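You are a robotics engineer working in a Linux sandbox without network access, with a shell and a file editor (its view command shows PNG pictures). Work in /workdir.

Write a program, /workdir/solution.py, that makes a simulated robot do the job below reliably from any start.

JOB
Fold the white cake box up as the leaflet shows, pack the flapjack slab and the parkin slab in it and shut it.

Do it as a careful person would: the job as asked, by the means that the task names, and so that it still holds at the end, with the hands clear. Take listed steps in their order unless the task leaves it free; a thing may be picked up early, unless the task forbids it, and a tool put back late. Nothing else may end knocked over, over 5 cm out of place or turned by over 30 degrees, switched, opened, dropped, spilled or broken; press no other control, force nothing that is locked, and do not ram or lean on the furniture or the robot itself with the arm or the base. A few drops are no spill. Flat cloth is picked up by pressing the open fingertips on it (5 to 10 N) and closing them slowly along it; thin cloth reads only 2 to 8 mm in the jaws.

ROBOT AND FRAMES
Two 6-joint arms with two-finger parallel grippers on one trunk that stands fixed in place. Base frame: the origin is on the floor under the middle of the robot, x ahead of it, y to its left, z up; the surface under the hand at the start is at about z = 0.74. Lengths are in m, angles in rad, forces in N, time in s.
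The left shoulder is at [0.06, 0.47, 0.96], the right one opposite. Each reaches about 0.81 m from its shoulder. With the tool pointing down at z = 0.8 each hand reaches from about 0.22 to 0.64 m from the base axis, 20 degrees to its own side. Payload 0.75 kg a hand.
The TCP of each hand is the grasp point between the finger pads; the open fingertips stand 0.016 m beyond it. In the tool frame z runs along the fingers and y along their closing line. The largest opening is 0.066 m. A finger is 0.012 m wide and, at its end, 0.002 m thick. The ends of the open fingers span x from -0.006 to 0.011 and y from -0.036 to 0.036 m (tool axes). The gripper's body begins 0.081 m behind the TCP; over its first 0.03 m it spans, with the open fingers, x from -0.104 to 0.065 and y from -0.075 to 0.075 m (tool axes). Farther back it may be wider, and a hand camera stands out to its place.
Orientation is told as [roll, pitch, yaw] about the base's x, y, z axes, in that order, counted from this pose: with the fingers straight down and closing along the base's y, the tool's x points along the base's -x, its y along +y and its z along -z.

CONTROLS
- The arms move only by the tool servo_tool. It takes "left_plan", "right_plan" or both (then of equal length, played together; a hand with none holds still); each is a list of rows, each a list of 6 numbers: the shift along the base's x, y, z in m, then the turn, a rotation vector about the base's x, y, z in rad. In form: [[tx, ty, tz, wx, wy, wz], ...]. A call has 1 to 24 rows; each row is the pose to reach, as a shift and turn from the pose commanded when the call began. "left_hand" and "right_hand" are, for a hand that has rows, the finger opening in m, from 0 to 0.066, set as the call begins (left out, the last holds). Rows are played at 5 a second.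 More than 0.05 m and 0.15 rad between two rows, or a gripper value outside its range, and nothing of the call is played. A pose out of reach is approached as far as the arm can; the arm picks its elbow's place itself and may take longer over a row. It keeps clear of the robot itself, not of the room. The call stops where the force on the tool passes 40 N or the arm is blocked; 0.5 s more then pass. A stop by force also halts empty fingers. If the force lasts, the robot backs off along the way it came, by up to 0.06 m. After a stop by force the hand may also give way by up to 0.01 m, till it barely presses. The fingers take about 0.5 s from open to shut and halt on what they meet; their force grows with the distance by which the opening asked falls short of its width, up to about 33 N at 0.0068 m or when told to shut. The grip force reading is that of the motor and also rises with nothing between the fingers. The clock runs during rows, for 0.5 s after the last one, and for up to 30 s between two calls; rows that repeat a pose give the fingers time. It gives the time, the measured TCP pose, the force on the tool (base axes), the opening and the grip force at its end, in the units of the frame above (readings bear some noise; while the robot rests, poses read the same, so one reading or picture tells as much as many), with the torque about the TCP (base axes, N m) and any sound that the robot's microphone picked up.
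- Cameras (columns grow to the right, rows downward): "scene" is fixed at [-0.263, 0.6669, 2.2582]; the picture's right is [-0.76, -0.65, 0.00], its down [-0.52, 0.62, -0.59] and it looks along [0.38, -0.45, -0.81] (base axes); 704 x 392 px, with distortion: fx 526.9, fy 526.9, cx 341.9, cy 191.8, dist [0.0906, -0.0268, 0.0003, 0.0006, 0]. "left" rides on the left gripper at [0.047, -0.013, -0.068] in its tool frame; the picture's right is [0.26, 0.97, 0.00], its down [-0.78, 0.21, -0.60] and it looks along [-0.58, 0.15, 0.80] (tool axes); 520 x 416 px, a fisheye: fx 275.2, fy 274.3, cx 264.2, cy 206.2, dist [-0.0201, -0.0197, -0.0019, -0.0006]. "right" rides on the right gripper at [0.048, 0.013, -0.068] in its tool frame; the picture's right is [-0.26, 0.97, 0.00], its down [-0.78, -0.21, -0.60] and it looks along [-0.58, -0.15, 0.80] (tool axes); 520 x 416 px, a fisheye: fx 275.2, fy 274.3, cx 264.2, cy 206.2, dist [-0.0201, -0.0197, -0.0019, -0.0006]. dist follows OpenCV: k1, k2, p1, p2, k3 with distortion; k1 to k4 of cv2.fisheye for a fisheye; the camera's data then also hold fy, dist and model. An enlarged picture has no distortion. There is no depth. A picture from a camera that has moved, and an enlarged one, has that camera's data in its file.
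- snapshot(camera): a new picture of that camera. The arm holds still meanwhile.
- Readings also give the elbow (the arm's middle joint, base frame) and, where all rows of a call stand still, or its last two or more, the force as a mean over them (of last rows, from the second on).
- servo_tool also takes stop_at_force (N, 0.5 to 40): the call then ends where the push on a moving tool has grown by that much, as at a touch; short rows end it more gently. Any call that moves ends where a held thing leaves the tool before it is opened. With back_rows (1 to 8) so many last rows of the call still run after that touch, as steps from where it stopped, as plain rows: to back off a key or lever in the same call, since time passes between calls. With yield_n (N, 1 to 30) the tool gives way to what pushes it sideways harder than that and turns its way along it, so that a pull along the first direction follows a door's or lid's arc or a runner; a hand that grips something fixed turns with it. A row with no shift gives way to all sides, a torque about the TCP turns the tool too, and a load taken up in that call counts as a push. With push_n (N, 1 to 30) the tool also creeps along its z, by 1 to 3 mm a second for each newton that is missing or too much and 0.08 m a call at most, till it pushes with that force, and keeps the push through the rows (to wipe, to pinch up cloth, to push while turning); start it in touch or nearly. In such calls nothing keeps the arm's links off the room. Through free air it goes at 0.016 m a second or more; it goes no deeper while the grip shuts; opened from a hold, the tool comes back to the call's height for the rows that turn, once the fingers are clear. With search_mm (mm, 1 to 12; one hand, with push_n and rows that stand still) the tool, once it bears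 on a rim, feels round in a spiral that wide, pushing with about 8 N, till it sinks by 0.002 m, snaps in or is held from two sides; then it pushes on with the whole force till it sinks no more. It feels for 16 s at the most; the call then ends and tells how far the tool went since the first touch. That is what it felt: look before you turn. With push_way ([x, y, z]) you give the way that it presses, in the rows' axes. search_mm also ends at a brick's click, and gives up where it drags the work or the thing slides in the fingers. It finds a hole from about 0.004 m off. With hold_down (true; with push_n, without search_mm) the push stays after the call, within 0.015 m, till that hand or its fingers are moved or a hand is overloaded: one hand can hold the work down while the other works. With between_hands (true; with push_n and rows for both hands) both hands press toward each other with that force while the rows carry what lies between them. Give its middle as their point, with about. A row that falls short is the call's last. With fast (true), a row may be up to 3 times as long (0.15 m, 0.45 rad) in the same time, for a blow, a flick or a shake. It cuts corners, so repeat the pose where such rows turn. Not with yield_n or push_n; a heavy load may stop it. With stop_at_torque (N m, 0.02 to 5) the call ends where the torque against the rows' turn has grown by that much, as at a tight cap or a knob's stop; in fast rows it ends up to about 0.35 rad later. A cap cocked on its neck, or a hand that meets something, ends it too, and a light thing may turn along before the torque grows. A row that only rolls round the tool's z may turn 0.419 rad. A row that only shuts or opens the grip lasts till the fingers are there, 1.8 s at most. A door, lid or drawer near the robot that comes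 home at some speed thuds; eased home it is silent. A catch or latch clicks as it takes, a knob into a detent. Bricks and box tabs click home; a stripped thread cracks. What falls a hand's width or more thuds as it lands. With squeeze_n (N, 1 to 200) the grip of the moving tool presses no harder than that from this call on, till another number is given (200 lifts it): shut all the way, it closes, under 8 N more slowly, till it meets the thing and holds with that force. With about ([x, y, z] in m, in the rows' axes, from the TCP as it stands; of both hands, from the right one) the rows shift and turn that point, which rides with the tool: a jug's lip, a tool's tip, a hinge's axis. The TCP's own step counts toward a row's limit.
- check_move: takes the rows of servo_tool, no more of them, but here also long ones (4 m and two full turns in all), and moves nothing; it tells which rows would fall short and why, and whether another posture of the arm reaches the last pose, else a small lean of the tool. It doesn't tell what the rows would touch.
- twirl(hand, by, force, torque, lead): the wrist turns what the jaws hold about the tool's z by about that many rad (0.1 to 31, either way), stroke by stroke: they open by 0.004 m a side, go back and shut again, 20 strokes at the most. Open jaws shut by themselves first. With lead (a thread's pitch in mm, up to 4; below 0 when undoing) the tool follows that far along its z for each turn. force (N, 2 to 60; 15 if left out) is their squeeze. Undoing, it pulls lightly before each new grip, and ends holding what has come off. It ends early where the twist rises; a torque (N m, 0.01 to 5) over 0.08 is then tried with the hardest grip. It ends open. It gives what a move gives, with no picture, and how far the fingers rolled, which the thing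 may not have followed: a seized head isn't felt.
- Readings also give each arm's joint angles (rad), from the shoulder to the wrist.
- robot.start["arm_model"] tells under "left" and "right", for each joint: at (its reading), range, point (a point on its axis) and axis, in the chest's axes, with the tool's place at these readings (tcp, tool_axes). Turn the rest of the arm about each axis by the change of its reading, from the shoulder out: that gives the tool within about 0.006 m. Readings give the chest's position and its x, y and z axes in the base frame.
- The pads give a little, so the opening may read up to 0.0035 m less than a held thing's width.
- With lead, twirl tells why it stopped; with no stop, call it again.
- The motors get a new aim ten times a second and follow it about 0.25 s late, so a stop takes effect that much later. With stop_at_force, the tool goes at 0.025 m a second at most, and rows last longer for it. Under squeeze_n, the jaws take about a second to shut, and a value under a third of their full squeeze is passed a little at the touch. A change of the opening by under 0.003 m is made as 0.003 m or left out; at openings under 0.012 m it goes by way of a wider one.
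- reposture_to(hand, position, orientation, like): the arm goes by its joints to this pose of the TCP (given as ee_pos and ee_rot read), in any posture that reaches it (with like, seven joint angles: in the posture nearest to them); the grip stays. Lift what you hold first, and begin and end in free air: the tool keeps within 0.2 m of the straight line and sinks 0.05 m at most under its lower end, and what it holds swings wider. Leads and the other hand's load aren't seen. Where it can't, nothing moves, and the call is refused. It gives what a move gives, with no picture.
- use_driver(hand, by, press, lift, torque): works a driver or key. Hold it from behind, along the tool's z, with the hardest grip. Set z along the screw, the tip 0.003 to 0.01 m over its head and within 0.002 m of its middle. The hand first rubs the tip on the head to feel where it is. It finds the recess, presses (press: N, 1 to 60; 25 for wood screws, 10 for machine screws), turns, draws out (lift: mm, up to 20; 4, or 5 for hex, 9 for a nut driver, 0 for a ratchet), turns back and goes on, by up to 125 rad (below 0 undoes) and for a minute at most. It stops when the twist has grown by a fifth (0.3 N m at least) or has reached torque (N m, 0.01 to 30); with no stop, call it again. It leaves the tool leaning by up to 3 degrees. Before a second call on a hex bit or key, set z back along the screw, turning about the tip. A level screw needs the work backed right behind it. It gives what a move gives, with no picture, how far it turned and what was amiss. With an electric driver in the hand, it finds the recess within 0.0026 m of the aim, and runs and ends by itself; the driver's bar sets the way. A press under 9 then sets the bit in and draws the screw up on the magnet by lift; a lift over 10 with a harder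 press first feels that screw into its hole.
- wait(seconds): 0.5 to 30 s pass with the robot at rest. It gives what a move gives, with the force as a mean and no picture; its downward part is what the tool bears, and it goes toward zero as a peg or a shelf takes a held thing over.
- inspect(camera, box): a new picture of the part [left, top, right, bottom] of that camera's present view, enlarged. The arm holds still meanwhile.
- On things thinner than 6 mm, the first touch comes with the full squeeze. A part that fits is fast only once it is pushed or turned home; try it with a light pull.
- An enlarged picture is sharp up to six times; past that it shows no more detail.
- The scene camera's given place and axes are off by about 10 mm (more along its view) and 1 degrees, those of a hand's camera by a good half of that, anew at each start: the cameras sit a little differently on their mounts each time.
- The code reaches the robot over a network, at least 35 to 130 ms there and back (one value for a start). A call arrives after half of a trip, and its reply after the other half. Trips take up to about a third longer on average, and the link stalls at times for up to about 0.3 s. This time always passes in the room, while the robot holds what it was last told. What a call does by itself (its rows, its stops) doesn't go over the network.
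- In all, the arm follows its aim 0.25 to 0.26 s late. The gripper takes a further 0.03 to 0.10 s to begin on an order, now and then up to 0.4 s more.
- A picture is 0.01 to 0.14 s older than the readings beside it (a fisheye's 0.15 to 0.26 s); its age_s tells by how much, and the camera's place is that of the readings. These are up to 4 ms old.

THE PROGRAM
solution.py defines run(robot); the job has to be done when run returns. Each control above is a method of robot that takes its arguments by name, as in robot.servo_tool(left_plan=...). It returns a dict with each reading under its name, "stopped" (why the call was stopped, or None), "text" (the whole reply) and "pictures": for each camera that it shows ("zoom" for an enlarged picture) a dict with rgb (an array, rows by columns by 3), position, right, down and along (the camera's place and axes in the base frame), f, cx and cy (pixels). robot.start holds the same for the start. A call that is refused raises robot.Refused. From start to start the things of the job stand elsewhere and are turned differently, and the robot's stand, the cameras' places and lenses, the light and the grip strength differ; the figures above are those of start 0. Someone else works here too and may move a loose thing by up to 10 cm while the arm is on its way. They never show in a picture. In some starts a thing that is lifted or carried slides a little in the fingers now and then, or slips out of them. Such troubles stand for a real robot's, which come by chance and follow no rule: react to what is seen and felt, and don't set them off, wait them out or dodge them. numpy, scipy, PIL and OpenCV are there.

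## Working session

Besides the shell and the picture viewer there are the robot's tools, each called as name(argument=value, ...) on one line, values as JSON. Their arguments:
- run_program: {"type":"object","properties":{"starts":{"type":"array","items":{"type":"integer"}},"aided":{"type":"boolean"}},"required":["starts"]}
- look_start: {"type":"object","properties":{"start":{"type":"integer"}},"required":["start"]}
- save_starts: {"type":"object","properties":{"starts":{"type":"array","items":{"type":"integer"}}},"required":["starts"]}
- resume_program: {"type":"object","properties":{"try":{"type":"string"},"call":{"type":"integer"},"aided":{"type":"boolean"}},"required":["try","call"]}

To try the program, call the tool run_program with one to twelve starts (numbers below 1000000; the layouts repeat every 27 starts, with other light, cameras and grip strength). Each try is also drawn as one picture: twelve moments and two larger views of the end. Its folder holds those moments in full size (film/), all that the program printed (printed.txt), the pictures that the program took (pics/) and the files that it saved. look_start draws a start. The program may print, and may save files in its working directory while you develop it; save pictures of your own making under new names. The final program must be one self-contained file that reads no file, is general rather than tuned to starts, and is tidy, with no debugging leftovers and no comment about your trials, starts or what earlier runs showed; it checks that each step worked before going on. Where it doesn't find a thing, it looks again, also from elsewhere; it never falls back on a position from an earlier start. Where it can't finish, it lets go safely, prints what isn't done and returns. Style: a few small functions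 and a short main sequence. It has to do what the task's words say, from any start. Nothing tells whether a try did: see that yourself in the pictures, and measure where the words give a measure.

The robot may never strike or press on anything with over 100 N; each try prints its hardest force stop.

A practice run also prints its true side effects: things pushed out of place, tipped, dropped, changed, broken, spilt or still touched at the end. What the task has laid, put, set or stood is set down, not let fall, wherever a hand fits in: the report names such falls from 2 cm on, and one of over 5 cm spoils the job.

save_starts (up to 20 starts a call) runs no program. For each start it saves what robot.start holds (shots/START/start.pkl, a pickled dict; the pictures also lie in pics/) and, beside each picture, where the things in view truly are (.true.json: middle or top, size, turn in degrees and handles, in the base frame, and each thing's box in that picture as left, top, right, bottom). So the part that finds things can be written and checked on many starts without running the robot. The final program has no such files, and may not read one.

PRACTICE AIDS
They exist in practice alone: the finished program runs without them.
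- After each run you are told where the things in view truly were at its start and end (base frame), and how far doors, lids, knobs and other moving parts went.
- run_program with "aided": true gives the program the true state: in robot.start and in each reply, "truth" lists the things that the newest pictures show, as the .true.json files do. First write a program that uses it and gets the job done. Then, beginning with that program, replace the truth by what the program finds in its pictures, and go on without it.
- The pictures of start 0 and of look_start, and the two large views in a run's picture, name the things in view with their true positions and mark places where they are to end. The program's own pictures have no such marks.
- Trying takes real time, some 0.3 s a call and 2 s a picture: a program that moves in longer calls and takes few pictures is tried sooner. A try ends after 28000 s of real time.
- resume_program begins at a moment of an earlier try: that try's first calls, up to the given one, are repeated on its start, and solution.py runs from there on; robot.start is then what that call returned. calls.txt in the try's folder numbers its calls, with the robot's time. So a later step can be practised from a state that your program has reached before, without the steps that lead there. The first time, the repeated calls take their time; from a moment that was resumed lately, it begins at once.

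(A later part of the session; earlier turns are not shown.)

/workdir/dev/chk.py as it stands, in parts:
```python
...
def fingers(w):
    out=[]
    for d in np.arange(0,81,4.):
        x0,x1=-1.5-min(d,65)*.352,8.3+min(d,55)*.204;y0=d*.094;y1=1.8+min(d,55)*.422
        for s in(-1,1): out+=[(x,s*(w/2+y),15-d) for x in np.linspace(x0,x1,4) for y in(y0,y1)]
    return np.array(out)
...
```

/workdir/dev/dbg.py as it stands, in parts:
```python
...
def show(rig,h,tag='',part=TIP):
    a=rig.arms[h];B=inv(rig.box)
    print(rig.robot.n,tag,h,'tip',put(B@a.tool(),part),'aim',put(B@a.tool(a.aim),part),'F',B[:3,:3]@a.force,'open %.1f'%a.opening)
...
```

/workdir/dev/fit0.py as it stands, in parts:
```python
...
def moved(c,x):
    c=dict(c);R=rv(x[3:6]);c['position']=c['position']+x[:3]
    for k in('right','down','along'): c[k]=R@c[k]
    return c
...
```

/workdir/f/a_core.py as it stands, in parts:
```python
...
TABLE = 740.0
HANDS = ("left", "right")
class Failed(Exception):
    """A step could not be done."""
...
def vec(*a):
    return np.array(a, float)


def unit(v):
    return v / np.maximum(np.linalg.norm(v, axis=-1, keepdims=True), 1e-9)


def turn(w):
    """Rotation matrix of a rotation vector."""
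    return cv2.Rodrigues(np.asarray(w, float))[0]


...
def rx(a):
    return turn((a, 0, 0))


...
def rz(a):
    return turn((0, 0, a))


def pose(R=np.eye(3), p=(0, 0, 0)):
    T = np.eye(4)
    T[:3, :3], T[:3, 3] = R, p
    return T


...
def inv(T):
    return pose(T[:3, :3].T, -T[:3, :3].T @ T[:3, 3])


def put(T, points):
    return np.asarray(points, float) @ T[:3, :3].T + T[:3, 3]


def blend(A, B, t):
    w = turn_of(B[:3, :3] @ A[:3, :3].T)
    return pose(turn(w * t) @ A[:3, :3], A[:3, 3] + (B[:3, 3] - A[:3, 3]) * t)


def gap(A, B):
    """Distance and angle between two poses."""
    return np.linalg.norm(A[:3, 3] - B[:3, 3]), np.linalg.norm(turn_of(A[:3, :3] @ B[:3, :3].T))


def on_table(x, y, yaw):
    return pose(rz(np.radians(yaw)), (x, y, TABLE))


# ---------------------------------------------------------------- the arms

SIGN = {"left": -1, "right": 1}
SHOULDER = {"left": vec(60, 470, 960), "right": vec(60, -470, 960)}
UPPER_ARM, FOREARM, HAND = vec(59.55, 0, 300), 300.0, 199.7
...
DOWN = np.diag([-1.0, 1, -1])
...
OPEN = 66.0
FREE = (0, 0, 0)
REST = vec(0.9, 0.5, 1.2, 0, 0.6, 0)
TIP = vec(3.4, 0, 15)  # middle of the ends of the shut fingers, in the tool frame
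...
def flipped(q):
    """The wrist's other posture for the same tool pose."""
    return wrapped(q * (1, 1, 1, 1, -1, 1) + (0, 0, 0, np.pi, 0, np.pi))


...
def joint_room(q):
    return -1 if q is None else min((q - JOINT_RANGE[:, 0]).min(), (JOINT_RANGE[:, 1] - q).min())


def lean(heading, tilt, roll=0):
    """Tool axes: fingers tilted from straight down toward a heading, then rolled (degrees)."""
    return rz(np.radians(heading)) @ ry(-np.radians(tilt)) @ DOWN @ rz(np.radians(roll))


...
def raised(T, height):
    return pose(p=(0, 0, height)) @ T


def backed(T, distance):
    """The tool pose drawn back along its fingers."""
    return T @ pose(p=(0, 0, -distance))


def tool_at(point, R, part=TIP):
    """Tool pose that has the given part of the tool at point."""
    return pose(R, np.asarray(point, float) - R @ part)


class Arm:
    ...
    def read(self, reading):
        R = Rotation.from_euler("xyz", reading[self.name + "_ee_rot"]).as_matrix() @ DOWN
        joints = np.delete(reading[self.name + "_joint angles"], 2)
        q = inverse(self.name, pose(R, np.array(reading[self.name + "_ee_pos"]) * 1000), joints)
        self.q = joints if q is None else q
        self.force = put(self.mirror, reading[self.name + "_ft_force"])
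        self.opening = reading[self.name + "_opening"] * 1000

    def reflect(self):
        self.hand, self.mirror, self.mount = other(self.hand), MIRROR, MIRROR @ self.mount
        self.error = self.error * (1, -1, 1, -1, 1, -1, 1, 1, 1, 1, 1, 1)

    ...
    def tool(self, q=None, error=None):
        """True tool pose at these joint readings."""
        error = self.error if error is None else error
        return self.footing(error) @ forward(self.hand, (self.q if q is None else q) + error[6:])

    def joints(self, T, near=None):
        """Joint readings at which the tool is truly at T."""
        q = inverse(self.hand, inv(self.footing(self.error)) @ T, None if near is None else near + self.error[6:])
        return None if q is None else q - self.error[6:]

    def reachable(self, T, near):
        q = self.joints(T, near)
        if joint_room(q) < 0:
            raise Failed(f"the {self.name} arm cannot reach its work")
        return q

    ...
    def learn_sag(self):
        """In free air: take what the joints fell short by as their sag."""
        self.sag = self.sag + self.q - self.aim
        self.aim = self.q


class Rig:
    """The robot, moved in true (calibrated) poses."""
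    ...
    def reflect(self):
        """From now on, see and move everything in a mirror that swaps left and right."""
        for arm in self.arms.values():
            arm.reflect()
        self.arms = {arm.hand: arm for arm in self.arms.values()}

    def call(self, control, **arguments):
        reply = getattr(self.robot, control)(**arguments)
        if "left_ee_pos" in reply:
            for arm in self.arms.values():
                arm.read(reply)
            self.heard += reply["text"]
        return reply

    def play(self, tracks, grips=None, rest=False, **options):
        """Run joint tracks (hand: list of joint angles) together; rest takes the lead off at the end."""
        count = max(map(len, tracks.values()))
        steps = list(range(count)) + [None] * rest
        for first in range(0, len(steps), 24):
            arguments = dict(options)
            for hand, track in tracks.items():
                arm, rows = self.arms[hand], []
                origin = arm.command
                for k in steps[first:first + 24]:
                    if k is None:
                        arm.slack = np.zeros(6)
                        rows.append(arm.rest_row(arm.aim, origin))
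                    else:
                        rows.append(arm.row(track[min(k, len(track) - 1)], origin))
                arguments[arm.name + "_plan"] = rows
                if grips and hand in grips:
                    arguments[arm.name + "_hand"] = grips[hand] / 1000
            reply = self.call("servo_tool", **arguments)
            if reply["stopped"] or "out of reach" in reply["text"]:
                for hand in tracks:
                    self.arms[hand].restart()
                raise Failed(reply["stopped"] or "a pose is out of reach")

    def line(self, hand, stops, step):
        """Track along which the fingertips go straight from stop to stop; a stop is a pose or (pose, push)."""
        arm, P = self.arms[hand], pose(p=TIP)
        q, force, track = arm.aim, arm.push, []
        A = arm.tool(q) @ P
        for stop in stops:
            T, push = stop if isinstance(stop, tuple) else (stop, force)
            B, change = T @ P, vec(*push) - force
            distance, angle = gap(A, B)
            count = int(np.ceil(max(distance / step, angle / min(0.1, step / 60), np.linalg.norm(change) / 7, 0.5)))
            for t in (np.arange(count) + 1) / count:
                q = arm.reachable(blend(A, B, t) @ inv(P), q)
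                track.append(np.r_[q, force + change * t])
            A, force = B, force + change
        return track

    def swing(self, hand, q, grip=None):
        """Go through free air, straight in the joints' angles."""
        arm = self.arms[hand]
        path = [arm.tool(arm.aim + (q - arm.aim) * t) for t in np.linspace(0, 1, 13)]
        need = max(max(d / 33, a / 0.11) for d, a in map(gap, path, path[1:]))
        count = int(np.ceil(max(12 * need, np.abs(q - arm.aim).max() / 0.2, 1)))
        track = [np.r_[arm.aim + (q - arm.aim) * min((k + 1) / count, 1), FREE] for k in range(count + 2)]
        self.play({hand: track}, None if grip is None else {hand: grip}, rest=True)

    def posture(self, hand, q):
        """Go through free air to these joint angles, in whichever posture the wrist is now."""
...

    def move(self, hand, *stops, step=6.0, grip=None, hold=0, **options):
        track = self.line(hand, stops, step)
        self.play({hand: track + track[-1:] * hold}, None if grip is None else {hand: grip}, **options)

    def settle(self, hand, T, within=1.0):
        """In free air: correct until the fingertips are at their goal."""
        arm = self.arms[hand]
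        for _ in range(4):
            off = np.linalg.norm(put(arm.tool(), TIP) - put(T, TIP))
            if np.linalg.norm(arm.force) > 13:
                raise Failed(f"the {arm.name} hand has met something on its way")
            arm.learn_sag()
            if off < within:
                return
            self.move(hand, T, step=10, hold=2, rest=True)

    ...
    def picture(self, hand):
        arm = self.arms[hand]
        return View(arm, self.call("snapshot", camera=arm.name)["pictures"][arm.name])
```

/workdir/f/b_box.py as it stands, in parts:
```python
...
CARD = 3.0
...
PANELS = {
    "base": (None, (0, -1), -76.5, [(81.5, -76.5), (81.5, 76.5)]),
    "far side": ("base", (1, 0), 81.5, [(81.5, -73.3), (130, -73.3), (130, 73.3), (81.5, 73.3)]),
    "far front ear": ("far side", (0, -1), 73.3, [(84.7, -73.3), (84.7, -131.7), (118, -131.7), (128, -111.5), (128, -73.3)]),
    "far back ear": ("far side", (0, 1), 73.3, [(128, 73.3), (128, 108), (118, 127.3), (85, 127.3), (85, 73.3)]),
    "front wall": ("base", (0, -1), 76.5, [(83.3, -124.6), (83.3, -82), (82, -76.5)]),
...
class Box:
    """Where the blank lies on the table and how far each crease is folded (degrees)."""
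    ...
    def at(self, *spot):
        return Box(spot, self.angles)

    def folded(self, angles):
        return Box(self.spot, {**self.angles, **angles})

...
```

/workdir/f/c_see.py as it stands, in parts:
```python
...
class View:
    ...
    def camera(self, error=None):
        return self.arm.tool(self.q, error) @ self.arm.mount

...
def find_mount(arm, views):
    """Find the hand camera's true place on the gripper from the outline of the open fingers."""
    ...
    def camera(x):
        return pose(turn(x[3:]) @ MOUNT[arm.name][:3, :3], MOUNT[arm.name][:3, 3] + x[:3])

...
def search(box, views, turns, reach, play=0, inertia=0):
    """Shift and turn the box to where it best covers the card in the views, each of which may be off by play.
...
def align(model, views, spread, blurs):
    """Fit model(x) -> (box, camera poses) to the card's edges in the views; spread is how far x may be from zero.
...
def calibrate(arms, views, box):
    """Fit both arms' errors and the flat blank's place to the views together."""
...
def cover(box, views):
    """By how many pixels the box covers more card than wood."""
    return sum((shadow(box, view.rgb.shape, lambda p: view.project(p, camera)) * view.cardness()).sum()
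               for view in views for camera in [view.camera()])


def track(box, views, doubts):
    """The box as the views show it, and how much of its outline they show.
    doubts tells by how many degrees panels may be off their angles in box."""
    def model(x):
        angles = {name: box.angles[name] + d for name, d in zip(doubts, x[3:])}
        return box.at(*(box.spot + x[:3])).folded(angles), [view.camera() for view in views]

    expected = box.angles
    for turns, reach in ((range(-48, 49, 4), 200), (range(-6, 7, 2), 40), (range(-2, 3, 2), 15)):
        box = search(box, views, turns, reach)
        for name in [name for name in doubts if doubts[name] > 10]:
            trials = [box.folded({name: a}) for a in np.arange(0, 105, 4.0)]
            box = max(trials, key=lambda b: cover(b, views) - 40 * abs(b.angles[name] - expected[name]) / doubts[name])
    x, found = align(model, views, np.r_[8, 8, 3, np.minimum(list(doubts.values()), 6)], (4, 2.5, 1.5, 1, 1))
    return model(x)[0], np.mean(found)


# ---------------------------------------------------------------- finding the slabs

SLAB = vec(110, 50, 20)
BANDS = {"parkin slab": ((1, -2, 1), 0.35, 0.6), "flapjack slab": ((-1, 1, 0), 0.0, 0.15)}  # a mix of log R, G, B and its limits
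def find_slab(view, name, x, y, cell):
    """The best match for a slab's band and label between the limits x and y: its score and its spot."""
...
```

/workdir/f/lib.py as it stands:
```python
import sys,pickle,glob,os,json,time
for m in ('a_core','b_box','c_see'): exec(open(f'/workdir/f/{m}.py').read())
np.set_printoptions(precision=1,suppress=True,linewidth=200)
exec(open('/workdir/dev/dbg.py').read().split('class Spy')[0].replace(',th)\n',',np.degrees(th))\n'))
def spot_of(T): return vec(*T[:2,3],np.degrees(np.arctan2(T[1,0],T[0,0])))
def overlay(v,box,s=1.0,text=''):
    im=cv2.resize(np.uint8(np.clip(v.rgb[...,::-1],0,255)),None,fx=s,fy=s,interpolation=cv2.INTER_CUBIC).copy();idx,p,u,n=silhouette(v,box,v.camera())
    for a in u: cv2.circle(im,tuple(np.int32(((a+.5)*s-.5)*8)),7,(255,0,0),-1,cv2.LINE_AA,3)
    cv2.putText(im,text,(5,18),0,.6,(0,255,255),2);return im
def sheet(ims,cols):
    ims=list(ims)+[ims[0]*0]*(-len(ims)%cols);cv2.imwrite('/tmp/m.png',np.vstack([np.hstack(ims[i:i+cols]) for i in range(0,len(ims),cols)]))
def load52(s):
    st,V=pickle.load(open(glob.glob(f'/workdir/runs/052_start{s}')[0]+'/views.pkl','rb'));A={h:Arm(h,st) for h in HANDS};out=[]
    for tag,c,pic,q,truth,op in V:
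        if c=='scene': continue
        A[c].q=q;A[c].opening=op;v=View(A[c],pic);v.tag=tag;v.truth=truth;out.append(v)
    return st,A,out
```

```bash
cd /workdir/f; grep -h -i "click" ../runs/0{33,34,44,50}*/printed.txt | head -5; python3 - <<'E'
def rep(a,b):
    global s
    assert s.count(a)==1,a
    s=s.replace(a,b)
s=open('a_core.py').read()
a=s.index('    def line(self');b=s.index('    def swing(self')
s=s[:a]+'''    def move_both(self, paths, step=6.0, grips=None, hold=0, **options):
        """The hands' fingertips go straight from stop to stop, in step; a stop is a pose or (pose, push)."""
        P = pose(p=TIP)
        tracks = {hand: [np.r_[self.arms[hand].aim, self.arms[hand].push]] for hand in paths}
        for stops in zip(*paths.values()):
            legs, count = [], 1
            for (hand, track), stop in zip(tracks.items(), stops):
                arm, force = self.arms[hand], track[-1][6:]
                T, push = stop if isinstance(stop, tuple) else (stop, force)
                A, B, change = arm.tool(track[-1][:6]) @ P, T @ P, vec(*push) - force
                distance, angle = gap(A, B)
                count = max(count, int(np.ceil(max(distance / step, angle / min(0.1, step / 60), np.linalg.norm(change) / 7))))
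                legs.append((arm, track, A, B, force, change))
            for arm, track, A, B, force, change in legs:
                for t in (np.arange(count) + 1) / count:
                    track.append(np.r_[arm.reachable(blend(A, B, t) @ inv(P), track[-1][:6]), force + change * t])
        self.play({hand: track[1:] + track[-1:] * hold for hand, track in tracks.items()}, grips, **options)

    def move(self, hand, *stops, grip=None, **options):
        self.move_both({hand: stops}, grips=None if grip is None else {hand: grip}, **options)

'''+s[b:]
a=s.index('    def move(self, hand, *stops, step=6.0');b=s.index('    def settle(')
s=s[:a]+s[b:]
rep('''        count = max(map(len, tracks.values()))
        steps = list(range(count)) + [None] * rest''','''        steps = list(range(min(map(len, tracks.values())))) + [None] * rest''')
rep('track[min(k, len(track) - 1)]','track[k]')
rep('''def on_table(x, y, yaw):
    return pose(rz(np.radians(yaw)), (x, y, TABLE))
''','''def on_table(x, y, yaw):
    """The pose of a spot: x, y and a turn in degrees."""
    return pose(rz(np.radians(yaw)), (x, y, TABLE))


def spot_of(T):
    return vec(T[0, 3], T[1, 3], np.degrees(np.arctan2(T[1, 0], T[0, 0])))
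''')
rep('''    def reachable(self''','''    def lag(self, part=TIP):
        """How far a part of the tool is from where it should be."""
        return put(self.tool(), part) - put(self.tool(self.aim), part)

    def reachable(self''')
open('a_core.py','w').write(s)
E
sed -i '/^def spot_of/d' lib.py
cat > d_moves.py <<'E'


# ---------------------------------------------------------------- moves of a hand

FRONT, BACK = "right", "left"  # the hands at the box's front wall and at its lid
SHUT, HARD = 0.0, 200
TRIES = 3


def down(force):
    return vec(0, 0, -force)


def outpost(hand, x, y, z, heading, tilt, roll):
    """A tool pose given for the left hand, or its mirror image for the right one."""
    s = SIGN[hand]
    return pose(lean(s * heading, tilt, s * roll), (x, -s * y, z))


def touching(point, R):
    """Tool pose with the lowest corner of the shut fingertips at point."""
    return tool_at(point, R, min((vec(x, y, 15) for x in (-1.5, 8.3) for y in (-1.8, 1.8)), key=lambda corner: R[2] @ corner))


def wrist_for(arm, poses):
    """Joint angles at the first pose, in the wrist's posture that keeps clear of the joints' ends along all of them."""
    def room(q):
        least = min(joint_room(q), 0.3)
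        for A, B in zip(poses, poses[1:]):
            for t in (0.25, 0.5, 0.75, 1):
                q = arm.joints(blend(A, B, t), q)
                least = min(least, joint_room(q))
        return least

    q = arm.joints(poses[0])
    if q is None or max(room(q), room(flipped(q))) < 0:
        raise Failed(f"the {arm.name} arm cannot reach its work")
    return max(q, flipped(q), key=room)


def aloft(arm, q):
    """The joint angles q with the arm raised at the shoulder till the hand is above everything on the table."""
    raise_by = np.clip((1000 - arm.tool(q)[2, 3]) / 450, 0, 0.5)
    return q - (0, raise_by, 0, 0, 0, 0)


PARK = (340, 340, 1040, 90, 30, 0)


def park(rig, hand):
    """Stand a free hand, open, at its own end of the table, its camera toward the work."""
    arm = rig.arms[hand]
    q = arm.reachable(outpost(hand, *PARK), REST)
    if np.abs(arm.aim - q).max() > 0.01:
        rig.swing(hand, aloft(arm, arm.aim), OPEN)
        rig.posture(hand, q)


def hover(rig, hand, poses, grip=None):
    """Bring a free hand down from on high to the first of these poses."""
    arm = rig.arms[hand]
    q = wrist_for(arm, poses)
    rig.posture(hand, aloft(arm, q))
    rig.swing(hand, q, grip)


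def come(rig, hand, path, opening, back=35, up=90, watch=None):
    """Bring a free hand to the start of a path: to above it, then down, then along its fingers.
    On the way it checks that the box watch has not been moved."""
    poses = [stop[0] if isinstance(stop, tuple) else stop for stop in path]
    behind = backed(poses[0], back)
    hover(rig, hand, [raised(behind, up), behind] + poses, OPEN if watch else opening)
    if watch:
        if np.abs(search(watch, [rig.picture(hand)], [0], 120, inertia=80).spot - watch.spot).max() > 10:
            raise Failed("the box has been moved")
        rig.swing(hand, rig.arms[hand].aim, opening)
    rig.reach(hand, behind, step=18, within=2.5 if back else 1.2)
    if back:
        rig.reach(hand, poses[0], step=8)


def shut(rig, hand, squeeze=HARD):
    """Close the fingers where the hand stands; gives the opening that is left."""
    arm = rig.arms[hand]
    rig.move(hand, arm.tool(arm.aim), grip=SHUT, hold=4, squeeze_n=squeeze)
    return arm.opening


def pinch(rig, hand, squeeze=HARD):
    if not 0.7 < shut(rig, hand, squeeze) < 22:
        raise Failed("the fingers have missed the wall of the box")


def leave(rig, hand, opening, back, up):
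    """Stop pushing, set the fingers and draw the hand back along them, then up."""
    arm = rig.arms[hand]
    T = arm.tool(arm.aim)
    rig.move(hand, (T, FREE), grip=opening, hold=3)
    rig.move(hand, backed(T, back), raised(backed(T, back), up), step=15)


def let_go(rig):
    """Get both hands clear of whatever they were doing."""
    for hand in (BACK, FRONT):
        arm = rig.arms[hand]
        arm.aim = arm.q
        if arm.tool()[2, 3] < 980:
            try:
                leave(rig, hand, min(arm.opening + 12, OPEN), 40, 0)
            except Failed:
                arm.aim = arm.q
        park(rig, hand)


def press(rig, hand, box, x, y, R, force):
    """Hold the flat card down with the shut fingertips; gives the hand's pose."""
    T = box.pose @ touching((x, y, CARD), R)
    come(rig, hand, [raised(T, 8)], SHUT, back=0, up=70, watch=box)
    rig.move(hand, T, (T, down(force)), step=4)
    return T


def held(rig, hand, box):
    """The box, put right by what the hand that holds it is off its aim."""
    arm = rig.arms[hand]
    return box.at(*spot_of(arm.tool() @ inv(arm.tool(arm.aim)) @ box.pose))


# ---------------------------------------------------------------- looking

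LOOKS = [PARK, (365, 70, 910, 58, 15, 0), (415, 70, 890, 90, 15, -60), (365, 45, 860, 20, 20, -100), (390, 95, 860, 100, 25, 70),
         (375, 95, 850, 90, 40, 180), (345, 50, 860, 20, 20, 55), (390, 110, 900, -90, 12, 180)]
ELSEWHERE = [(340, 140, 1040, 70, 10, 0), (300, 250, 1040, 30, 10, 0)]


def tour(rig, hand, stations):
    """Pictures from these stations, beginning and ending parked."""
    arm, views = rig.arms[hand], []
    for station in stations:
        rig.swing(hand, arm.reachable(outpost(hand, *station), arm.aim), OPEN)
        arm.learn_sag()
        views.append(rig.picture(hand))
    rig.swing(hand, arm.reachable(outpost(hand, *PARK), arm.aim))
    return views


def survey(rig):
    """Find the flat blank, calibrate the cameras and arms on it, and have its lid to the left."""
    arms = list(rig.arms.values())
    for _ in range(TRIES):
        for hand in HANDS:
            park(rig, hand)
        views = {hand: tour(rig, hand, LOOKS) for hand in HANDS}
        mounted = min(find_mount(rig.arms[hand], views[hand]) for hand in HANDS)
        views = views["left"] + views["right"]
        box, errors, found = calibrate(arms, views, search(Box((380, 0, 0)), views, range(-90, 270, 10), 250, play=25))
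        if mounted > 0.6 and np.mean(found) > 0.65 and sorted(found)[1] > 0.4:
            for arm, error in zip(arms, errors):
                arm.error = error
            x, y, yaw = box.spot
            if yaw > 90:
                rig.reflect()
            return Box((x, -y, 180 - yaw)) if yaw > 90 else box
    raise Failed("the flat box cannot be made out")


def look(rig, guesses, doubts):
    """Park the hands and find the box, starting from each of the guesses."""
    for hand in HANDS:
        park(rig, hand)
    views = [rig.picture(hand) for hand in HANDS]
    for _ in range(2):
        box, found = max((track(guess, views, doubts) for guess in guesses), key=lambda result: cover(result[0], views))
        if found > 0.45:
            return box
        views = tour(rig, "left", ELSEWHERE) + tour(rig, "right", ELSEWHERE)
    raise Failed("the box cannot be made out")
E
cat > e_steps.py <<'E'


# ---------------------------------------------------------------- moving the box

def slide(rig, box, spot):
    """Both hands press on the flat blank and slide it to a spot."""
    stages = [box.at(*(box.spot + (spot - box.spot) * t)) for t in np.linspace(0, 1, 7)]

    def path(hand, point):
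        return [touching(put(stage.pose, (*point, CARD)), lean(SIGN[hand] * 90, 35)) for stage in stages]

    def margin(paths):
        front, back = (np.array(paths[hand])[:, :3] for hand in (FRONT, BACK))
        reach = [np.linalg.norm(T[:, :, 3] - HAND * T[:, :, 2] - SHOULDER[hand], axis=1) for hand, T in ((FRONT, front), (BACK, back))]
        return min(575 - np.max(reach), min(front[:, 0, 3].min(), back[:, 0, 3].min()) - 280, 545 - front[:, 0, 3].max(),
                   (back - front)[:, 1, 3].min() - 100, np.linalg.norm((back - front)[:, :, 3], axis=1).min() - 150)

    options = [[path(hand, (x, y)) for x in (-40, 0, 40) for y in ys] for hand, ys in ((FRONT, (-105, -45, 10)), (BACK, (60, 100, 150, 200)))]
    paths = max(({FRONT: front, BACK: back} for front in options[0] for back in options[1]), key=margin)
    for hand, path in paths.items():
        come(rig, hand, [raised(path[0], 8), path[-1]], SHUT, back=0, up=60, watch=box)
    rig.move_both({hand: [path[0], (path[0], down(12))] for hand, path in paths.items()}, step=4)
    ways = {hand: [unit(B[:3, 3] - A[:3, 3]) * 5 + down(12) for A, B in zip(path, path[1:])] for hand, path in paths.items()}
    rig.move_both({hand: [(path[0], ways[hand][0]), *zip(path[1:], ways[hand])] for hand, path in paths.items()}, step=8, hold=2)
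    rig.move_both({hand: [(path[-1], FREE), raised(path[-1], 50)] for hand, path in paths.items()}, step=12)
    return stages[-1]


def front_grip(box):
    return box.place("base") @ tool_at((0, -73.2, 22), DOWN)


def take_front(rig, box, goal):
    """The front hand pinches the front wall and takes the box to goal, rocking it on its back crease if need be."""
    path = [front_grip(box.folded({"base": angle})) for angle in np.linspace(box.angles["base"], goal.angles["base"], 4)]
    path.append(front_grip(goal))
    come(rig, FRONT, path, 40, back=45, up=25, watch=box)
    pinch(rig, FRONT)
    rig.move(FRONT, *path[1:], step=9, hold=2)


def rocked(box, on_lid):
    """The box with its bent back crease lying on its lid, or on its base."""
    bend = box.angles["base"] + box.angles["back wall"]
    return box.folded({"base": bend * on_lid, "back wall": bend * (not on_lid)})


def carry_box(rig, box, spot, on_lid):
    goal = rocked(box, on_lid).at(*spot)
    take_front(rig, box, goal)
    leave(rig, FRONT, 40, 45, 30)
    return goal


# ---------------------------------------------------------------- folding the sides, wings and flap

class Edge:
    """Stops for an open hand whose outer fingertip works at the free edge of a flat panel."""
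    OPENING = 44

    def __init__(self, box, name, along, roll, rock, slant, tilt):
        _, way, self.crease, outline = PANELS[name]
        self.pose, self.out, self.length = box.pose, vec(*way, 0), (outline @ way).max() - self.crease
        self.along, self.roll, self.rock, self.slant, self.tilt = along, roll, rock, slant, tilt

    def stop(self, reach, height, inward, upward, slant, tilt=10, yaw=0, corner=0):
        out, side = self.out, np.cross((0, 0, 1), self.out)
        R = lean(np.degrees(np.arctan2(out[1], out[0])), 0, self.roll)
        R = rz(np.radians(yaw)) @ turn(side * np.radians(tilt)) @ turn(out * np.radians(slant)) @ R
        tip = vec(3.4 + 4.9 * corner * np.sign(R[:, 0] @ side), self.OPENING / 2 * np.sign(R[:, 1] @ out), 15)
        T = self.pose @ tool_at(out * (self.crease + reach) + np.abs(side) * self.along + (0, 0, height), R, tip)
        return T, self.pose[:3, :3] @ (vec(0, 0, upward) - out * inward)

    def catching(self):
        """One corner of the tip lifts the edge a little by friction, and the other corner swings in under it."""
        L, s = self.length, self.rock
        return [self.stop(L + away, height, inward, upward, s * slant, 10, s * yaw, s) for away, height, inward, upward, slant, yaw in
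                ((8, 7, 0, 0, 0, 12), (8, 0, 0, -1, 0, 12), (0, 0, 4, -1, 0, 12), (0, 0, 18, -1, 0, 12), (0, 5, 18, 1, 20, 12),
                 (0, 5, 18, 2, 20, -3))]

    def pushing(self, degrees, force=5, away=0):
        a, L, t = np.radians(degrees), self.length, np.clip((degrees - 45) / 45, 0, 1)
        slant, tilt = 20 * self.rock * (1 - t) + self.slant * t, np.interp(degrees, (0, 30), (10, self.tilt))
        if degrees < 50:
            inward = np.interp(degrees, (15, 45), (18, 9)) * force / 5
            return self.stop(L * np.cos(a) + away, L * np.sin(a) - 4, inward, 0.6 * force, slant, tilt, -3 * self.rock, -self.rock)
        reach, height = 0.7 * L * np.cos(a) + 1.5 * np.sin(a), 1.5 + 0.7 * L * np.sin(a) - 1.5 * np.cos(a)
        return self.stop(reach + away, height, force * np.sin(a), force * np.cos(a), slant, tilt, 0, -np.sign(slant))


# For each panel: where the front hand presses, how the back hand meets the edge, and how far it bends the crease.
EDGE_FOLDS = {
    "far side": ((-15, -50), (26, -90, -1, -33, 28), 147),
    "near side": ((13, -40), (3, -90, 1, 22, 18), 147),
    "far wing": ((-29, 168), (232, -90, -1, -35, 9), 160),
    "near wing": ((32, 168), (222, -90, 1, 17, 25), 160),
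    "flap": ((0, 150), (-2, 90, 1, 5, 30), 143),
}
HOLD = 25


def fold_edge(rig, box, name):
    """One hand holds the card down; the other turns a panel up by its edge and overbends it, so that it stays upright."""
    def lift(*stops, **options):
        against = [(holding, down(HOLD) - 0.6 * vec(*push) * (1, 1, 0)) for _, push in stops]
        rig.move_both({BACK: stops, FRONT: against}, **options)

    point, manner, top = EDGE_FOLDS[name]
    edge, arm, angle = Edge(box, name, *manner), rig.arms[BACK], box.angles[name]
    start = edge.catching() if angle < 20 else [edge.pushing(min(angle - 8, 70), 0, away=8)]
    rising = [a for a in (15, 30, 45) if a > angle]
    holding = press(rig, FRONT, box, *point, lean(90, 33), HOLD)
    come(rig, BACK, start + [edge.pushing(a) for a in (45, 90, top)], edge.OPENING, back=0, up=60)
    sag = arm.sag
    for stop in start[1:] + [edge.pushing(a) for a in rising]:
        lift(stop, step=3)
    lift(*[edge.pushing(a) for a in np.linspace(85, top, 5)], step=5, hold=2)
    for _ in range(2):
        arm.learn_sag()
        lift(edge.pushing(top), hold=2)
    rig.call("wait", seconds=5)
    arm.sag = sag
    lift(edge.pushing(115, 0), edge.pushing(85, 0), edge.stop(20, 0.7 * edge.length + 6, 0, 0, edge.slant, edge.tilt), step=8)
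    leave(rig, BACK, edge.OPENING, 40, 50)
    park(rig, BACK)
    leave(rig, FRONT, SHUT, 30, 60)
    return box


# ---------------------------------------------------------------- folding the ears, the front wall and the back wall

def side_grip(box, angle=90):
    return box.folded({"near side": angle}).place("near side") @ tool_at((-99, 15, CARD / 2), lean(-32, 90, -90))


def steady(rig, box):
    """The back hand takes the near side, slides the box to where its front is worked on and presses it down there."""
    goal = box.at(375, 10, 0).folded({"near side": 90})
    come(rig, BACK, [side_grip(box, box.angles["near side"]), side_grip(goal)], 40, back=50, up=30, watch=box)
    pinch(rig, BACK)
    rig.move(BACK, side_grip(goal), (side_grip(goal), down(12)), step=12, hold=2)
    return goal


def sweep_ear(rig, hand, box, name, R, top=135):
    """Shut fingers sweep an ear round by its top edge, past the square so that it stays there."""
    x, y = np.sign(PANELS[name][3][0])
    stops = []
    for angle in np.linspace(-15, top, 8):
        frame = box.folded({name: angle}).place(name)
        point = put(frame, (x * 128, y * 103, -10.5))
        stops.append((tool_at(point, box.pose[:3, :3] @ R, vec(2.4, 0, 1)), frame[:3, 2] * np.clip(angle / 40, 0, 3)))
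    come(rig, hand, stops, SHUT, back=0, up=50)
    rig.move(hand, *stops[1:], step=8)
    rig.call("wait", seconds=6)
    rig.move(hand, stops[5], (stops[4][0], FREE), raised(stops[4][0], 50), step=10)


def fold_front_ears(rig, box):
    box = steady(rig, box)
    for name, heading in (("far front ear", 90), ("near front ear", 115)):
        sweep_ear(rig, FRONT, box, name, lean(heading, 25))
    park(rig, FRONT)
    leave(rig, BACK, 40, 55, 50)
    return box


def fold_back_ears(rig, box):
    goal = box.at(350, -90, 0)
    take_front(rig, box, goal)
    rig.move(FRONT, (front_grip(goal), down(12)))
    for name, heading in (("far back ear", -70), ("near back ear", -110)):
        sweep_ear(rig, BACK, goal, name, lean(heading, 30))
    park(rig, BACK)
    leave(rig, FRONT, 40, 45, 30)
    return goal


def fold_front_wall(rig, box):
    """Scoop up the front wall, roll its inner part over the ears and pinch it flat against the outer part."""
    def rolling(box, wall, roll, tilt, opening, force):
        frame = box.folded({"front wall": wall, "wall top": roll, "inner wall": roll}).place("inner wall")
        R = box.place("base")[:3, :3] @ rx(np.radians(tilt)) @ DOWN
        return tool_at(put(frame, (0, -164, 0)), R, TIP + (0, opening / 2 + 1, 0)), frame[:3, 2] * force

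    def pinching(opening, height, tilt=0):
        return box.pose @ tool_at((0, -78, height), rx(np.radians(tilt)) @ DOWN, TIP - (0, opening / 2, 0))

    box = steady(rig, box)
    lifted, under = box.folded({"base": 9}), raised(rolling(box, 0, 0, 48, 0, 0)[0], 8)
    rig.move(BACK, (side_grip(box), FREE), side_grip(lifted))
    come(rig, FRONT, [pose(p=(0, -35, 0)) @ under, rolling(box, 90, 90, 0, 8, 0)], SHUT, back=15, up=60)
    rig.move(FRONT, under, rolling(lifted, 20, 4, 48, 0, 1), step=8)
    rig.move_both({BACK: [side_grip(box), (side_grip(box), down(14))],
                   FRONT: [rolling(box, 38, 9, 44, 0, 2), rolling(box, 45, 11, 42, 0, 3)]})
    rig.move(FRONT, rolling(box, 55, 14, 38, 44, 3), grip=44, step=9, hold=1)
    rig.move(FRONT, *[rolling(box, wall, roll, tilt, 44, force) for wall, roll, tilt, force in
                      ((75, 19, 30, 4), (90, 25, 24, 5), (91, 35, 18, 6), (91, 45, 12, 6), (90, 55, 5, 6))], step=5)
    rig.move(FRONT, rolling(box, 90, 65, 0, 35, 6), grip=35, squeeze_n=HARD, step=5)
    rig.move(FRONT, (pinching(28, 15), down(2)), grip=28, step=5)
    rig.move(FRONT, (pinching(20, 10), FREE), grip=SHUT, step=5, hold=3)
    for tilt in (6, 12, 18, 0):
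        rig.move(FRONT, pinching(rig.arms[FRONT].opening, 10, tilt), step=5, hold=2)
    leave(rig, FRONT, 30, 55, 30)
    seat_tabs(rig, box)
    park(rig, FRONT)
    leave(rig, BACK, 40, 55, 50)
    return box


def seat_tabs(rig, box, watch=None):
    """Press on the front wall's top, so that its tabs go home in their slots."""
    T = box.pose @ tool_at((0, -72, 51), lean(90, 0))
    come(rig, FRONT, [raised(T, 10)], SHUT, back=0, up=50, watch=watch)
    rig.move(FRONT, T, (T, down(20)), step=4, hold=3)
    rig.move(FRONT, (T, FREE), raised(T, 50), step=10)
    return box


def fold_back_wall(rig, box):
    """Hold the back wall flat and tip the tray up against it; the box then lies on its lid, with the crease bent."""
    def tipping(degrees, force, away=0):
        frame = box.folded({"base": degrees}).place("base")
        return tool_at(put(frame, (0, -78.5 - away, 27)), box.pose[:3, :3] @ lean(90, 45, 90)), frame[:3, :3] @ (0, force, force / 10)

    press(rig, BACK, box, 0, 113, turn(np.radians([-36, 3, 0])) @ lean(120, 0), 22)
    stops = [tipping(0, 0, 10)] + [tipping(angle, 11) for angle in np.linspace(0, 90, 10)]
    come(rig, FRONT, stops, SHUT, back=15, up=60)
    rig.move(FRONT, stops[1], hold=3)
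    rig.move(FRONT, *stops[2:], step=7)
    rig.call("wait", seconds=5)
    rig.move(FRONT, *[tipping(angle, 3) for angle in (75, 60, 50)], tipping(45, 0, 12), step=8)
    leave(rig, FRONT, SHUT, 20, 30)
    park(rig, FRONT)
    leave(rig, BACK, SHUT, 30, 60)
    return box


# ---------------------------------------------------------------- the slabs

SLAB_LOOKS = [(300, 350, 1000, 0, 0, 0), (450, 350, 1000, 0, 0, 0), (300, 130, 1020, 0, 0, 0), (430, 130, 1020, 0, 0, 0),
              (230, 470, 1000, 20, 0, 0), (450, 500, 1000, 0, 0, 0)]
SLOTS = {BACK: -32, FRONT: 30.5}


def sight_slabs(rig, names):
    """Where these slabs lie, from as many stations as it takes."""
    spots = {}
    for station in SLAB_LOOKS:
        for hand in HANDS:
            if len(spots) < len(names):
                view = tour(rig, hand, [station])[0]
                seen = {name: find_slab(view, name, (150, 720), (-620, 620), 4) for name in names if name not in spots}
                spots.update({name: spot for name, (score, spot) in seen.items() if score > 0.62})
    if len(spots) < len(names):
        raise Failed("a slab cannot be found")
    return spots


def slab_grips(arm, spot, goal, leans):
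    """The best pair of tool poses to take a slab at spot and to have it at the pose goal.
    leans are the turns of the hand, about the goal's x and y, that may be used."""
    def merit(pair):
        q, p = arm.joints(pair[0]), arm.joints(pair[1])
        if q is None or p is None:
            return -100
        stretch = max(np.linalg.norm(put(T, (0, 0, -HAND)) - SHOULDER[arm.hand]) for T in pair)
        return min(joint_room(q), joint_room(p), 0.3) * 5 - 0.1 * np.abs(q - p).sum() - max(stretch - 545, 0) / 40 - 4 * pair[0][2, 2]

    places = [goal @ tool_at((0, 0, 8), turn(np.radians([*leaning, 0])) @ lean(heading, 0)) for leaning in leans for heading in (0, 180)]
    return max(((on_table(*(spot + (0, 0, flip))) @ inv(goal) @ T, T) for T in places for flip in (0, 180)), key=merit)


def move_slab(rig, hand, name, spot, goal, leans, height):
    """Take a slab, looking at it again on the way down, carry it at this height and set it down at the pose goal."""
    arm = rig.arms[hand]
    grip, place = slab_grips(arm, spot, goal, leans)
    hover(rig, hand, [raised(grip, 110), grip, raised(place, height)], OPEN)
    for above in (110, 30):
        rig.reach(hand, raised(grip, above), step=15, within=2)
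        score, seen = find_slab(rig.picture(hand), name, *[(c - 60, c + 60) for c in spot[:2]], 1.5)
        seen[2] = spot[2] + (seen[2] - spot[2] + 90) % 180 - 90
        if score < 0.6 or np.abs(seen - spot).max() > (40 if above > 50 else 10):
            raise Failed(f"the {name} has been moved")
        grip, spot = on_table(*seen) @ inv(on_table(*spot)) @ grip, seen
    rig.reach(hand, raised(grip, 25), grip, step=8)
    if not 44 < shut(rig, hand, 4) < 54:
        raise Failed(f"the fingers have missed the {name}")
    rig.move(hand, raised(grip, 12), step=8)
    rig.move(hand, raised(grip, height), raised(place, height), step=20, hold=2)
    if height > 20:
        rig.reach(hand, raised(place, 58))
        rig.reach(hand, raised(place, 10), step=10)
    rig.move(hand, place, step=3, hold=2)
    leave(rig, hand, 56, 50, 30)
    park(rig, hand)


def side_of(spot):
    return BACK if spot[1] > 0 else FRONT


def clear_slabs(rig, box):
    """Put the slabs at the table's ends, out of the way of the folding."""
    leans = [(a, b) for a in (-7, 0, 7) for b in (-20, 0, 20)]
    for _ in range(2 * TRIES):
        spots = {name: spot for name, spot in sight_slabs(rig, BANDS).items() if abs(spot[1]) < 435 + 35 * abs(np.sin(np.radians(spot[2])))}
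        if not spots:
            return box
        try:
            for name, spot in spots.items():
                move_slab(rig, side_of(spot), name, spot, on_table(450, np.sign(spot[1]) * 455, 0), leans, 10)
        except Failed:
            let_go(rig)
    raise Failed("the slabs cannot be moved")


def is_packed(box, spot):
    corners = put(inv(box.pose) @ on_table(*spot), [SLAB * (a, b, 0) / 2 for a in (-1, 1) for b in (-1, 1)])
    return (np.abs(corners[:, :2]) < (83, 75)).all()


def pack_slabs(rig, box):
    for name, spot in sight_slabs(rig, BANDS).items():
        if not is_packed(box, spot):
            hand = side_of(spot)
            goal = box.pose @ pose(rz(np.pi / 2), (SLOTS[hand], 3, CARD))
            move_slab(rig, hand, name, spot, goal, [(0, -6 * SIGN[hand])], 165 if hand == BACK else 70)
    if not all(is_packed(box, spot) for spot in sight_slabs(rig, BANDS).values()):
        raise Failed("a slab is not in the box")
    return box


# ---------------------------------------------------------------- shutting the lid

def shut_lid(rig, box):
    """The front hand holds the front wall and leads the flap in behind it, while the back hand brings the lid over."""
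    def astride(depth, opening, tilt):
        R = box.pose[:3, :3] @ lean(90, tilt, 90)
        return tool_at(put(box.pose, (0, -68.3, 51)), R, vec(3.4, opening / 2 * np.sign(R[2, 1]), 15 - depth))

    def closing(wall, lid, force, y=248, tilt=45, away=0):
        frame = box.folded({"back wall": wall, "lid": lid}).place("lid")
        R = box.pose[:3, :3] @ lean(-90, tilt, 90)
        if wall + lid < 69:
            point = put(frame, (0, 269, -away)) + 20 * unit(R @ vec(0, 0.42 * np.sign(R[:, 1] @ box.pose[:3, 1]), 1))
        else:
            point = put(frame, (0, y, -away))
        corner = max((vec(3.4, s * 1.8, 15) for s in (-1, 1)), key=lambda c: R @ c @ frame[:3, 2])
        return tool_at(point, R, corner), frame[:3, 2] * force

    wall = box.angles["back wall"]
    come(rig, FRONT, [astride(4, 17, 42)], 24, back=25, up=30, watch=box)
    pinch(rig, FRONT, 12)
    rig.move(FRONT, (astride(4, 17, 42), down(4)), hold=1)
    come(rig, BACK, [closing(wall, 0, 0, away=10), closing(90, 90, 0, 212, 42)], SHUT, back=50, up=10)
    rig.move(BACK, closing(wall, 0, 1), *[closing(a, 0, 2) for a in (52, 68, 80, 90) if a > wall], step=10, hold=2)
    rig.move(BACK, closing(90, 15, 2, 244, 44), closing(90, 30, 2, 240, 42), closing(90, 45, 3, 235, 40), step=8, hold=2)
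    rig.move(BACK, closing(90, 60, 3, 212, 42), step=5, hold=2)
    for tilt in (33, 24):
        rig.move(FRONT, astride(5, 15, tilt), step=4, hold=2)
    for lid, force in ((66, 5), (72, 7), (78, 8), (83, 8)):
        rig.move(BACK, closing(90, lid, force, 212, 42), step=4, hold=2)
    rig.move(FRONT, (astride(5, 15, 40), FREE), grip=rig.arms[FRONT].opening + 4, hold=2)
    rig.move(FRONT, backed(astride(5, 15, 40), 30))
    rig.move(BACK, closing(90, 90, 14, 212, 42), step=4, hold=4)
    leave(rig, BACK, SHUT, 0, 60)
    return box
E
cat > g_main.py <<'E'


# ---------------------------------------------------------------- the job

def poses_of(box):
    """The ways in which the box may be lying."""
    return [rocked(box, True), rocked(box, False)] if box.angles["base"] + box.angles["back wall"] > 15 else [box]


def doubts_of(box, panels=()):
    """Which angles a look has to measure: those of the panels, and a little those that give."""
    loose = [name for name in ("base", "back wall") if box.angles[name] > 15]
    return {**dict.fromkeys(loose, 4), **dict.fromkeys(panels, 40)}


def bring(rig, box, spot, on_lid):
    """Move the box to a spot, unless it lies there."""
    for _ in range(TRIES):
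        if (np.abs(box.spot - spot) < (12, 22, 5)).all() and (box.angles["base"] > 15) == on_lid:
            return box
        box = carry_box(rig, box, spot, on_lid) if box.angles["front wall"] > 45 else slide(rig, box, vec(*spot))
        box = look(rig, poses_of(box))
    raise Failed("the box does not go where it is needed")


def carry_out(rig, box, action, spot, on_lid, folds, least):
    """Do a step until it has worked. folds are the angles that it should leave, least those that must be seen."""
    trouble = None
    for _ in range(TRIES + 1):
        try:
            if spot:
                box = bring(rig, box, spot, on_lid)
            box = action(rig, box)
            box = look(rig, poses_of(box.folded(folds)) + poses_of(box)[:bool(folds)], least)
            short = [name for name in least if box.angles[name] < least[name]]
            if not short:
                return box
            trouble = Failed(f"the {short[0]} does not stay folded")
        except Failed as error:
            trouble = error
            let_go(rig)
            box = look(rig, poses_of(box), least)
    raise trouble


def edge_step(name, spot, angle, least):
    return f"folding the {name}", lambda rig, box: fold_edge(rig, box, name), spot, "side" not in name, {name: angle}, {name: least}


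ROLLED = dict.fromkeys(["front wall", "wall top", "inner wall", "far side", "near side", "far front ear", "near front ear"], 89.5)
PACKING = (335, -20, 0)
STEPS = [
    ("clearing the table", clear_slabs, None, False, {}, {}),
    edge_step("far side", (318, 70, 19), 84, 70),
    edge_step("near side", (420, 12, 6), 84, 70),
    ("folding the front ears", fold_front_ears, None, False, {"far front ear": 80, "near front ear": 80}, {"far front ear": 50, "near front ear": 50}),
    ("folding the front wall", fold_front_wall, None, False, ROLLED, {"front wall": 83, "wall top": 70, "inner wall": 70}),
    ("folding the back ears", fold_back_ears, None, False, {"far back ear": 83, "near back ear": 83}, {"far back ear": 50, "near back ear": 50}),
    ("folding the back wall", fold_back_wall, (350, -90, 0), False, {"base": 37}, {"base": 25}),
    edge_step("far wing", (351, -90, 2), 89, 80),
    edge_step("near wing", (433, -180, 3), 89, 80),
    edge_step("flap", (371, -150, 0), 80, 62),
    ("locking the front wall's tabs", lambda rig, box: seat_tabs(rig, box, box), PACKING, False, {}, {}),
    ("packing the slabs", pack_slabs, PACKING, False, {}, {}),
    ("shutting the lid", shut_lid, PACKING, False, {"back wall": 89, "lid": 91}, {"back wall": 80, "lid": 82}),
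]


def run(robot):
    rig, left_to_do = Rig(robot), ["finding the box"] + [step[0] for step in STEPS]
    try:
        box = survey(rig)
        for what, *step in STEPS:
            left_to_do.pop(0)
            box = carry_out(rig, box, *step)
        print("The box is folded, packed and shut.")
    except (Failed, robot.Refused) as trouble:
        print(f"Not done: {', '.join(left_to_do)} ({trouble}).")
        try:
            let_go(rig)
        except (Failed, robot.Refused):
            print("The hands could not be parked.")
E
python3 - <<'E'
s=open('/workdir/f/g_main.py').read()
a=s.index('def doubts_of');b=s.index('def bring');s=s[:a]+s[b:]
open('/workdir/f/g_main.py','w').write(s)
s=open('/workdir/f/d_moves.py').read()
s=s.replace('''def look(rig, guesses, doubts):
    """Park the hands and find the box, starting from each of the guesses."""
''','''def look(rig, guesses, panels=()):
    """Park the hands and find the box and the angles of these panels, starting from each of the guesses."""
''').replace('track(guess, views, doubts)','track(guess, views, panels)')
open('/workdir/f/d_moves.py','w').write(s)
s=open('/workdir/f/c_see.py').read()
a=s.index('def track(');b=s.index('\n\n# ---------------------------------------------------------------- finding the slabs')
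s=s[:a]+'''def track(box, views, panels):
    """The box as the views show it, with the angles of these panels measured afresh, and how much of its outline they show."""
    def model(x):
        angles = {name: box.angles[name] + d for name, d in zip(loose, x[3:])}
        return box.at(*(box.spot + x[:3])).folded(angles), [view.camera() for view in views]

    expected = box.angles
    loose = [name for name in PANELS if name in panels or name in ("base", "back wall", "far side", "near side") and expected[name] > 15]
    for turns, reach in ((range(-48, 49, 4), 200), (range(-6, 7, 2), 40), (range(-2, 3, 2), 15)):
        box = search(box, views, turns, reach)
        for name in panels:
            trials = [box.folded({name: a}) for a in np.arange(0, 105, 4.0)]
            box = max(trials, key=lambda b: cover(b, views) - abs(b.angles[name] - expected[name]))
    x, found = align(model, views, np.r_[8, 8, 3, [6 if name in panels else 2 for name in loose]], (4, 2.5, 1.5, 1, 1))
    return model(x)[0], np.mean(found)
'''+s[b:]
open('/workdir/f/c_see.py','w').write(s)
E
cat a_core.py b_box.py c_see.py d_moves.py e_steps.py g_main.py > /tmp/s.py; python3 -m py_compile /tmp/s.py; wc /tmp/s.py
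```

```text
   NOTE 237 ['heard: click, click']
 1303  8048 60038 /tmp/s.py
```

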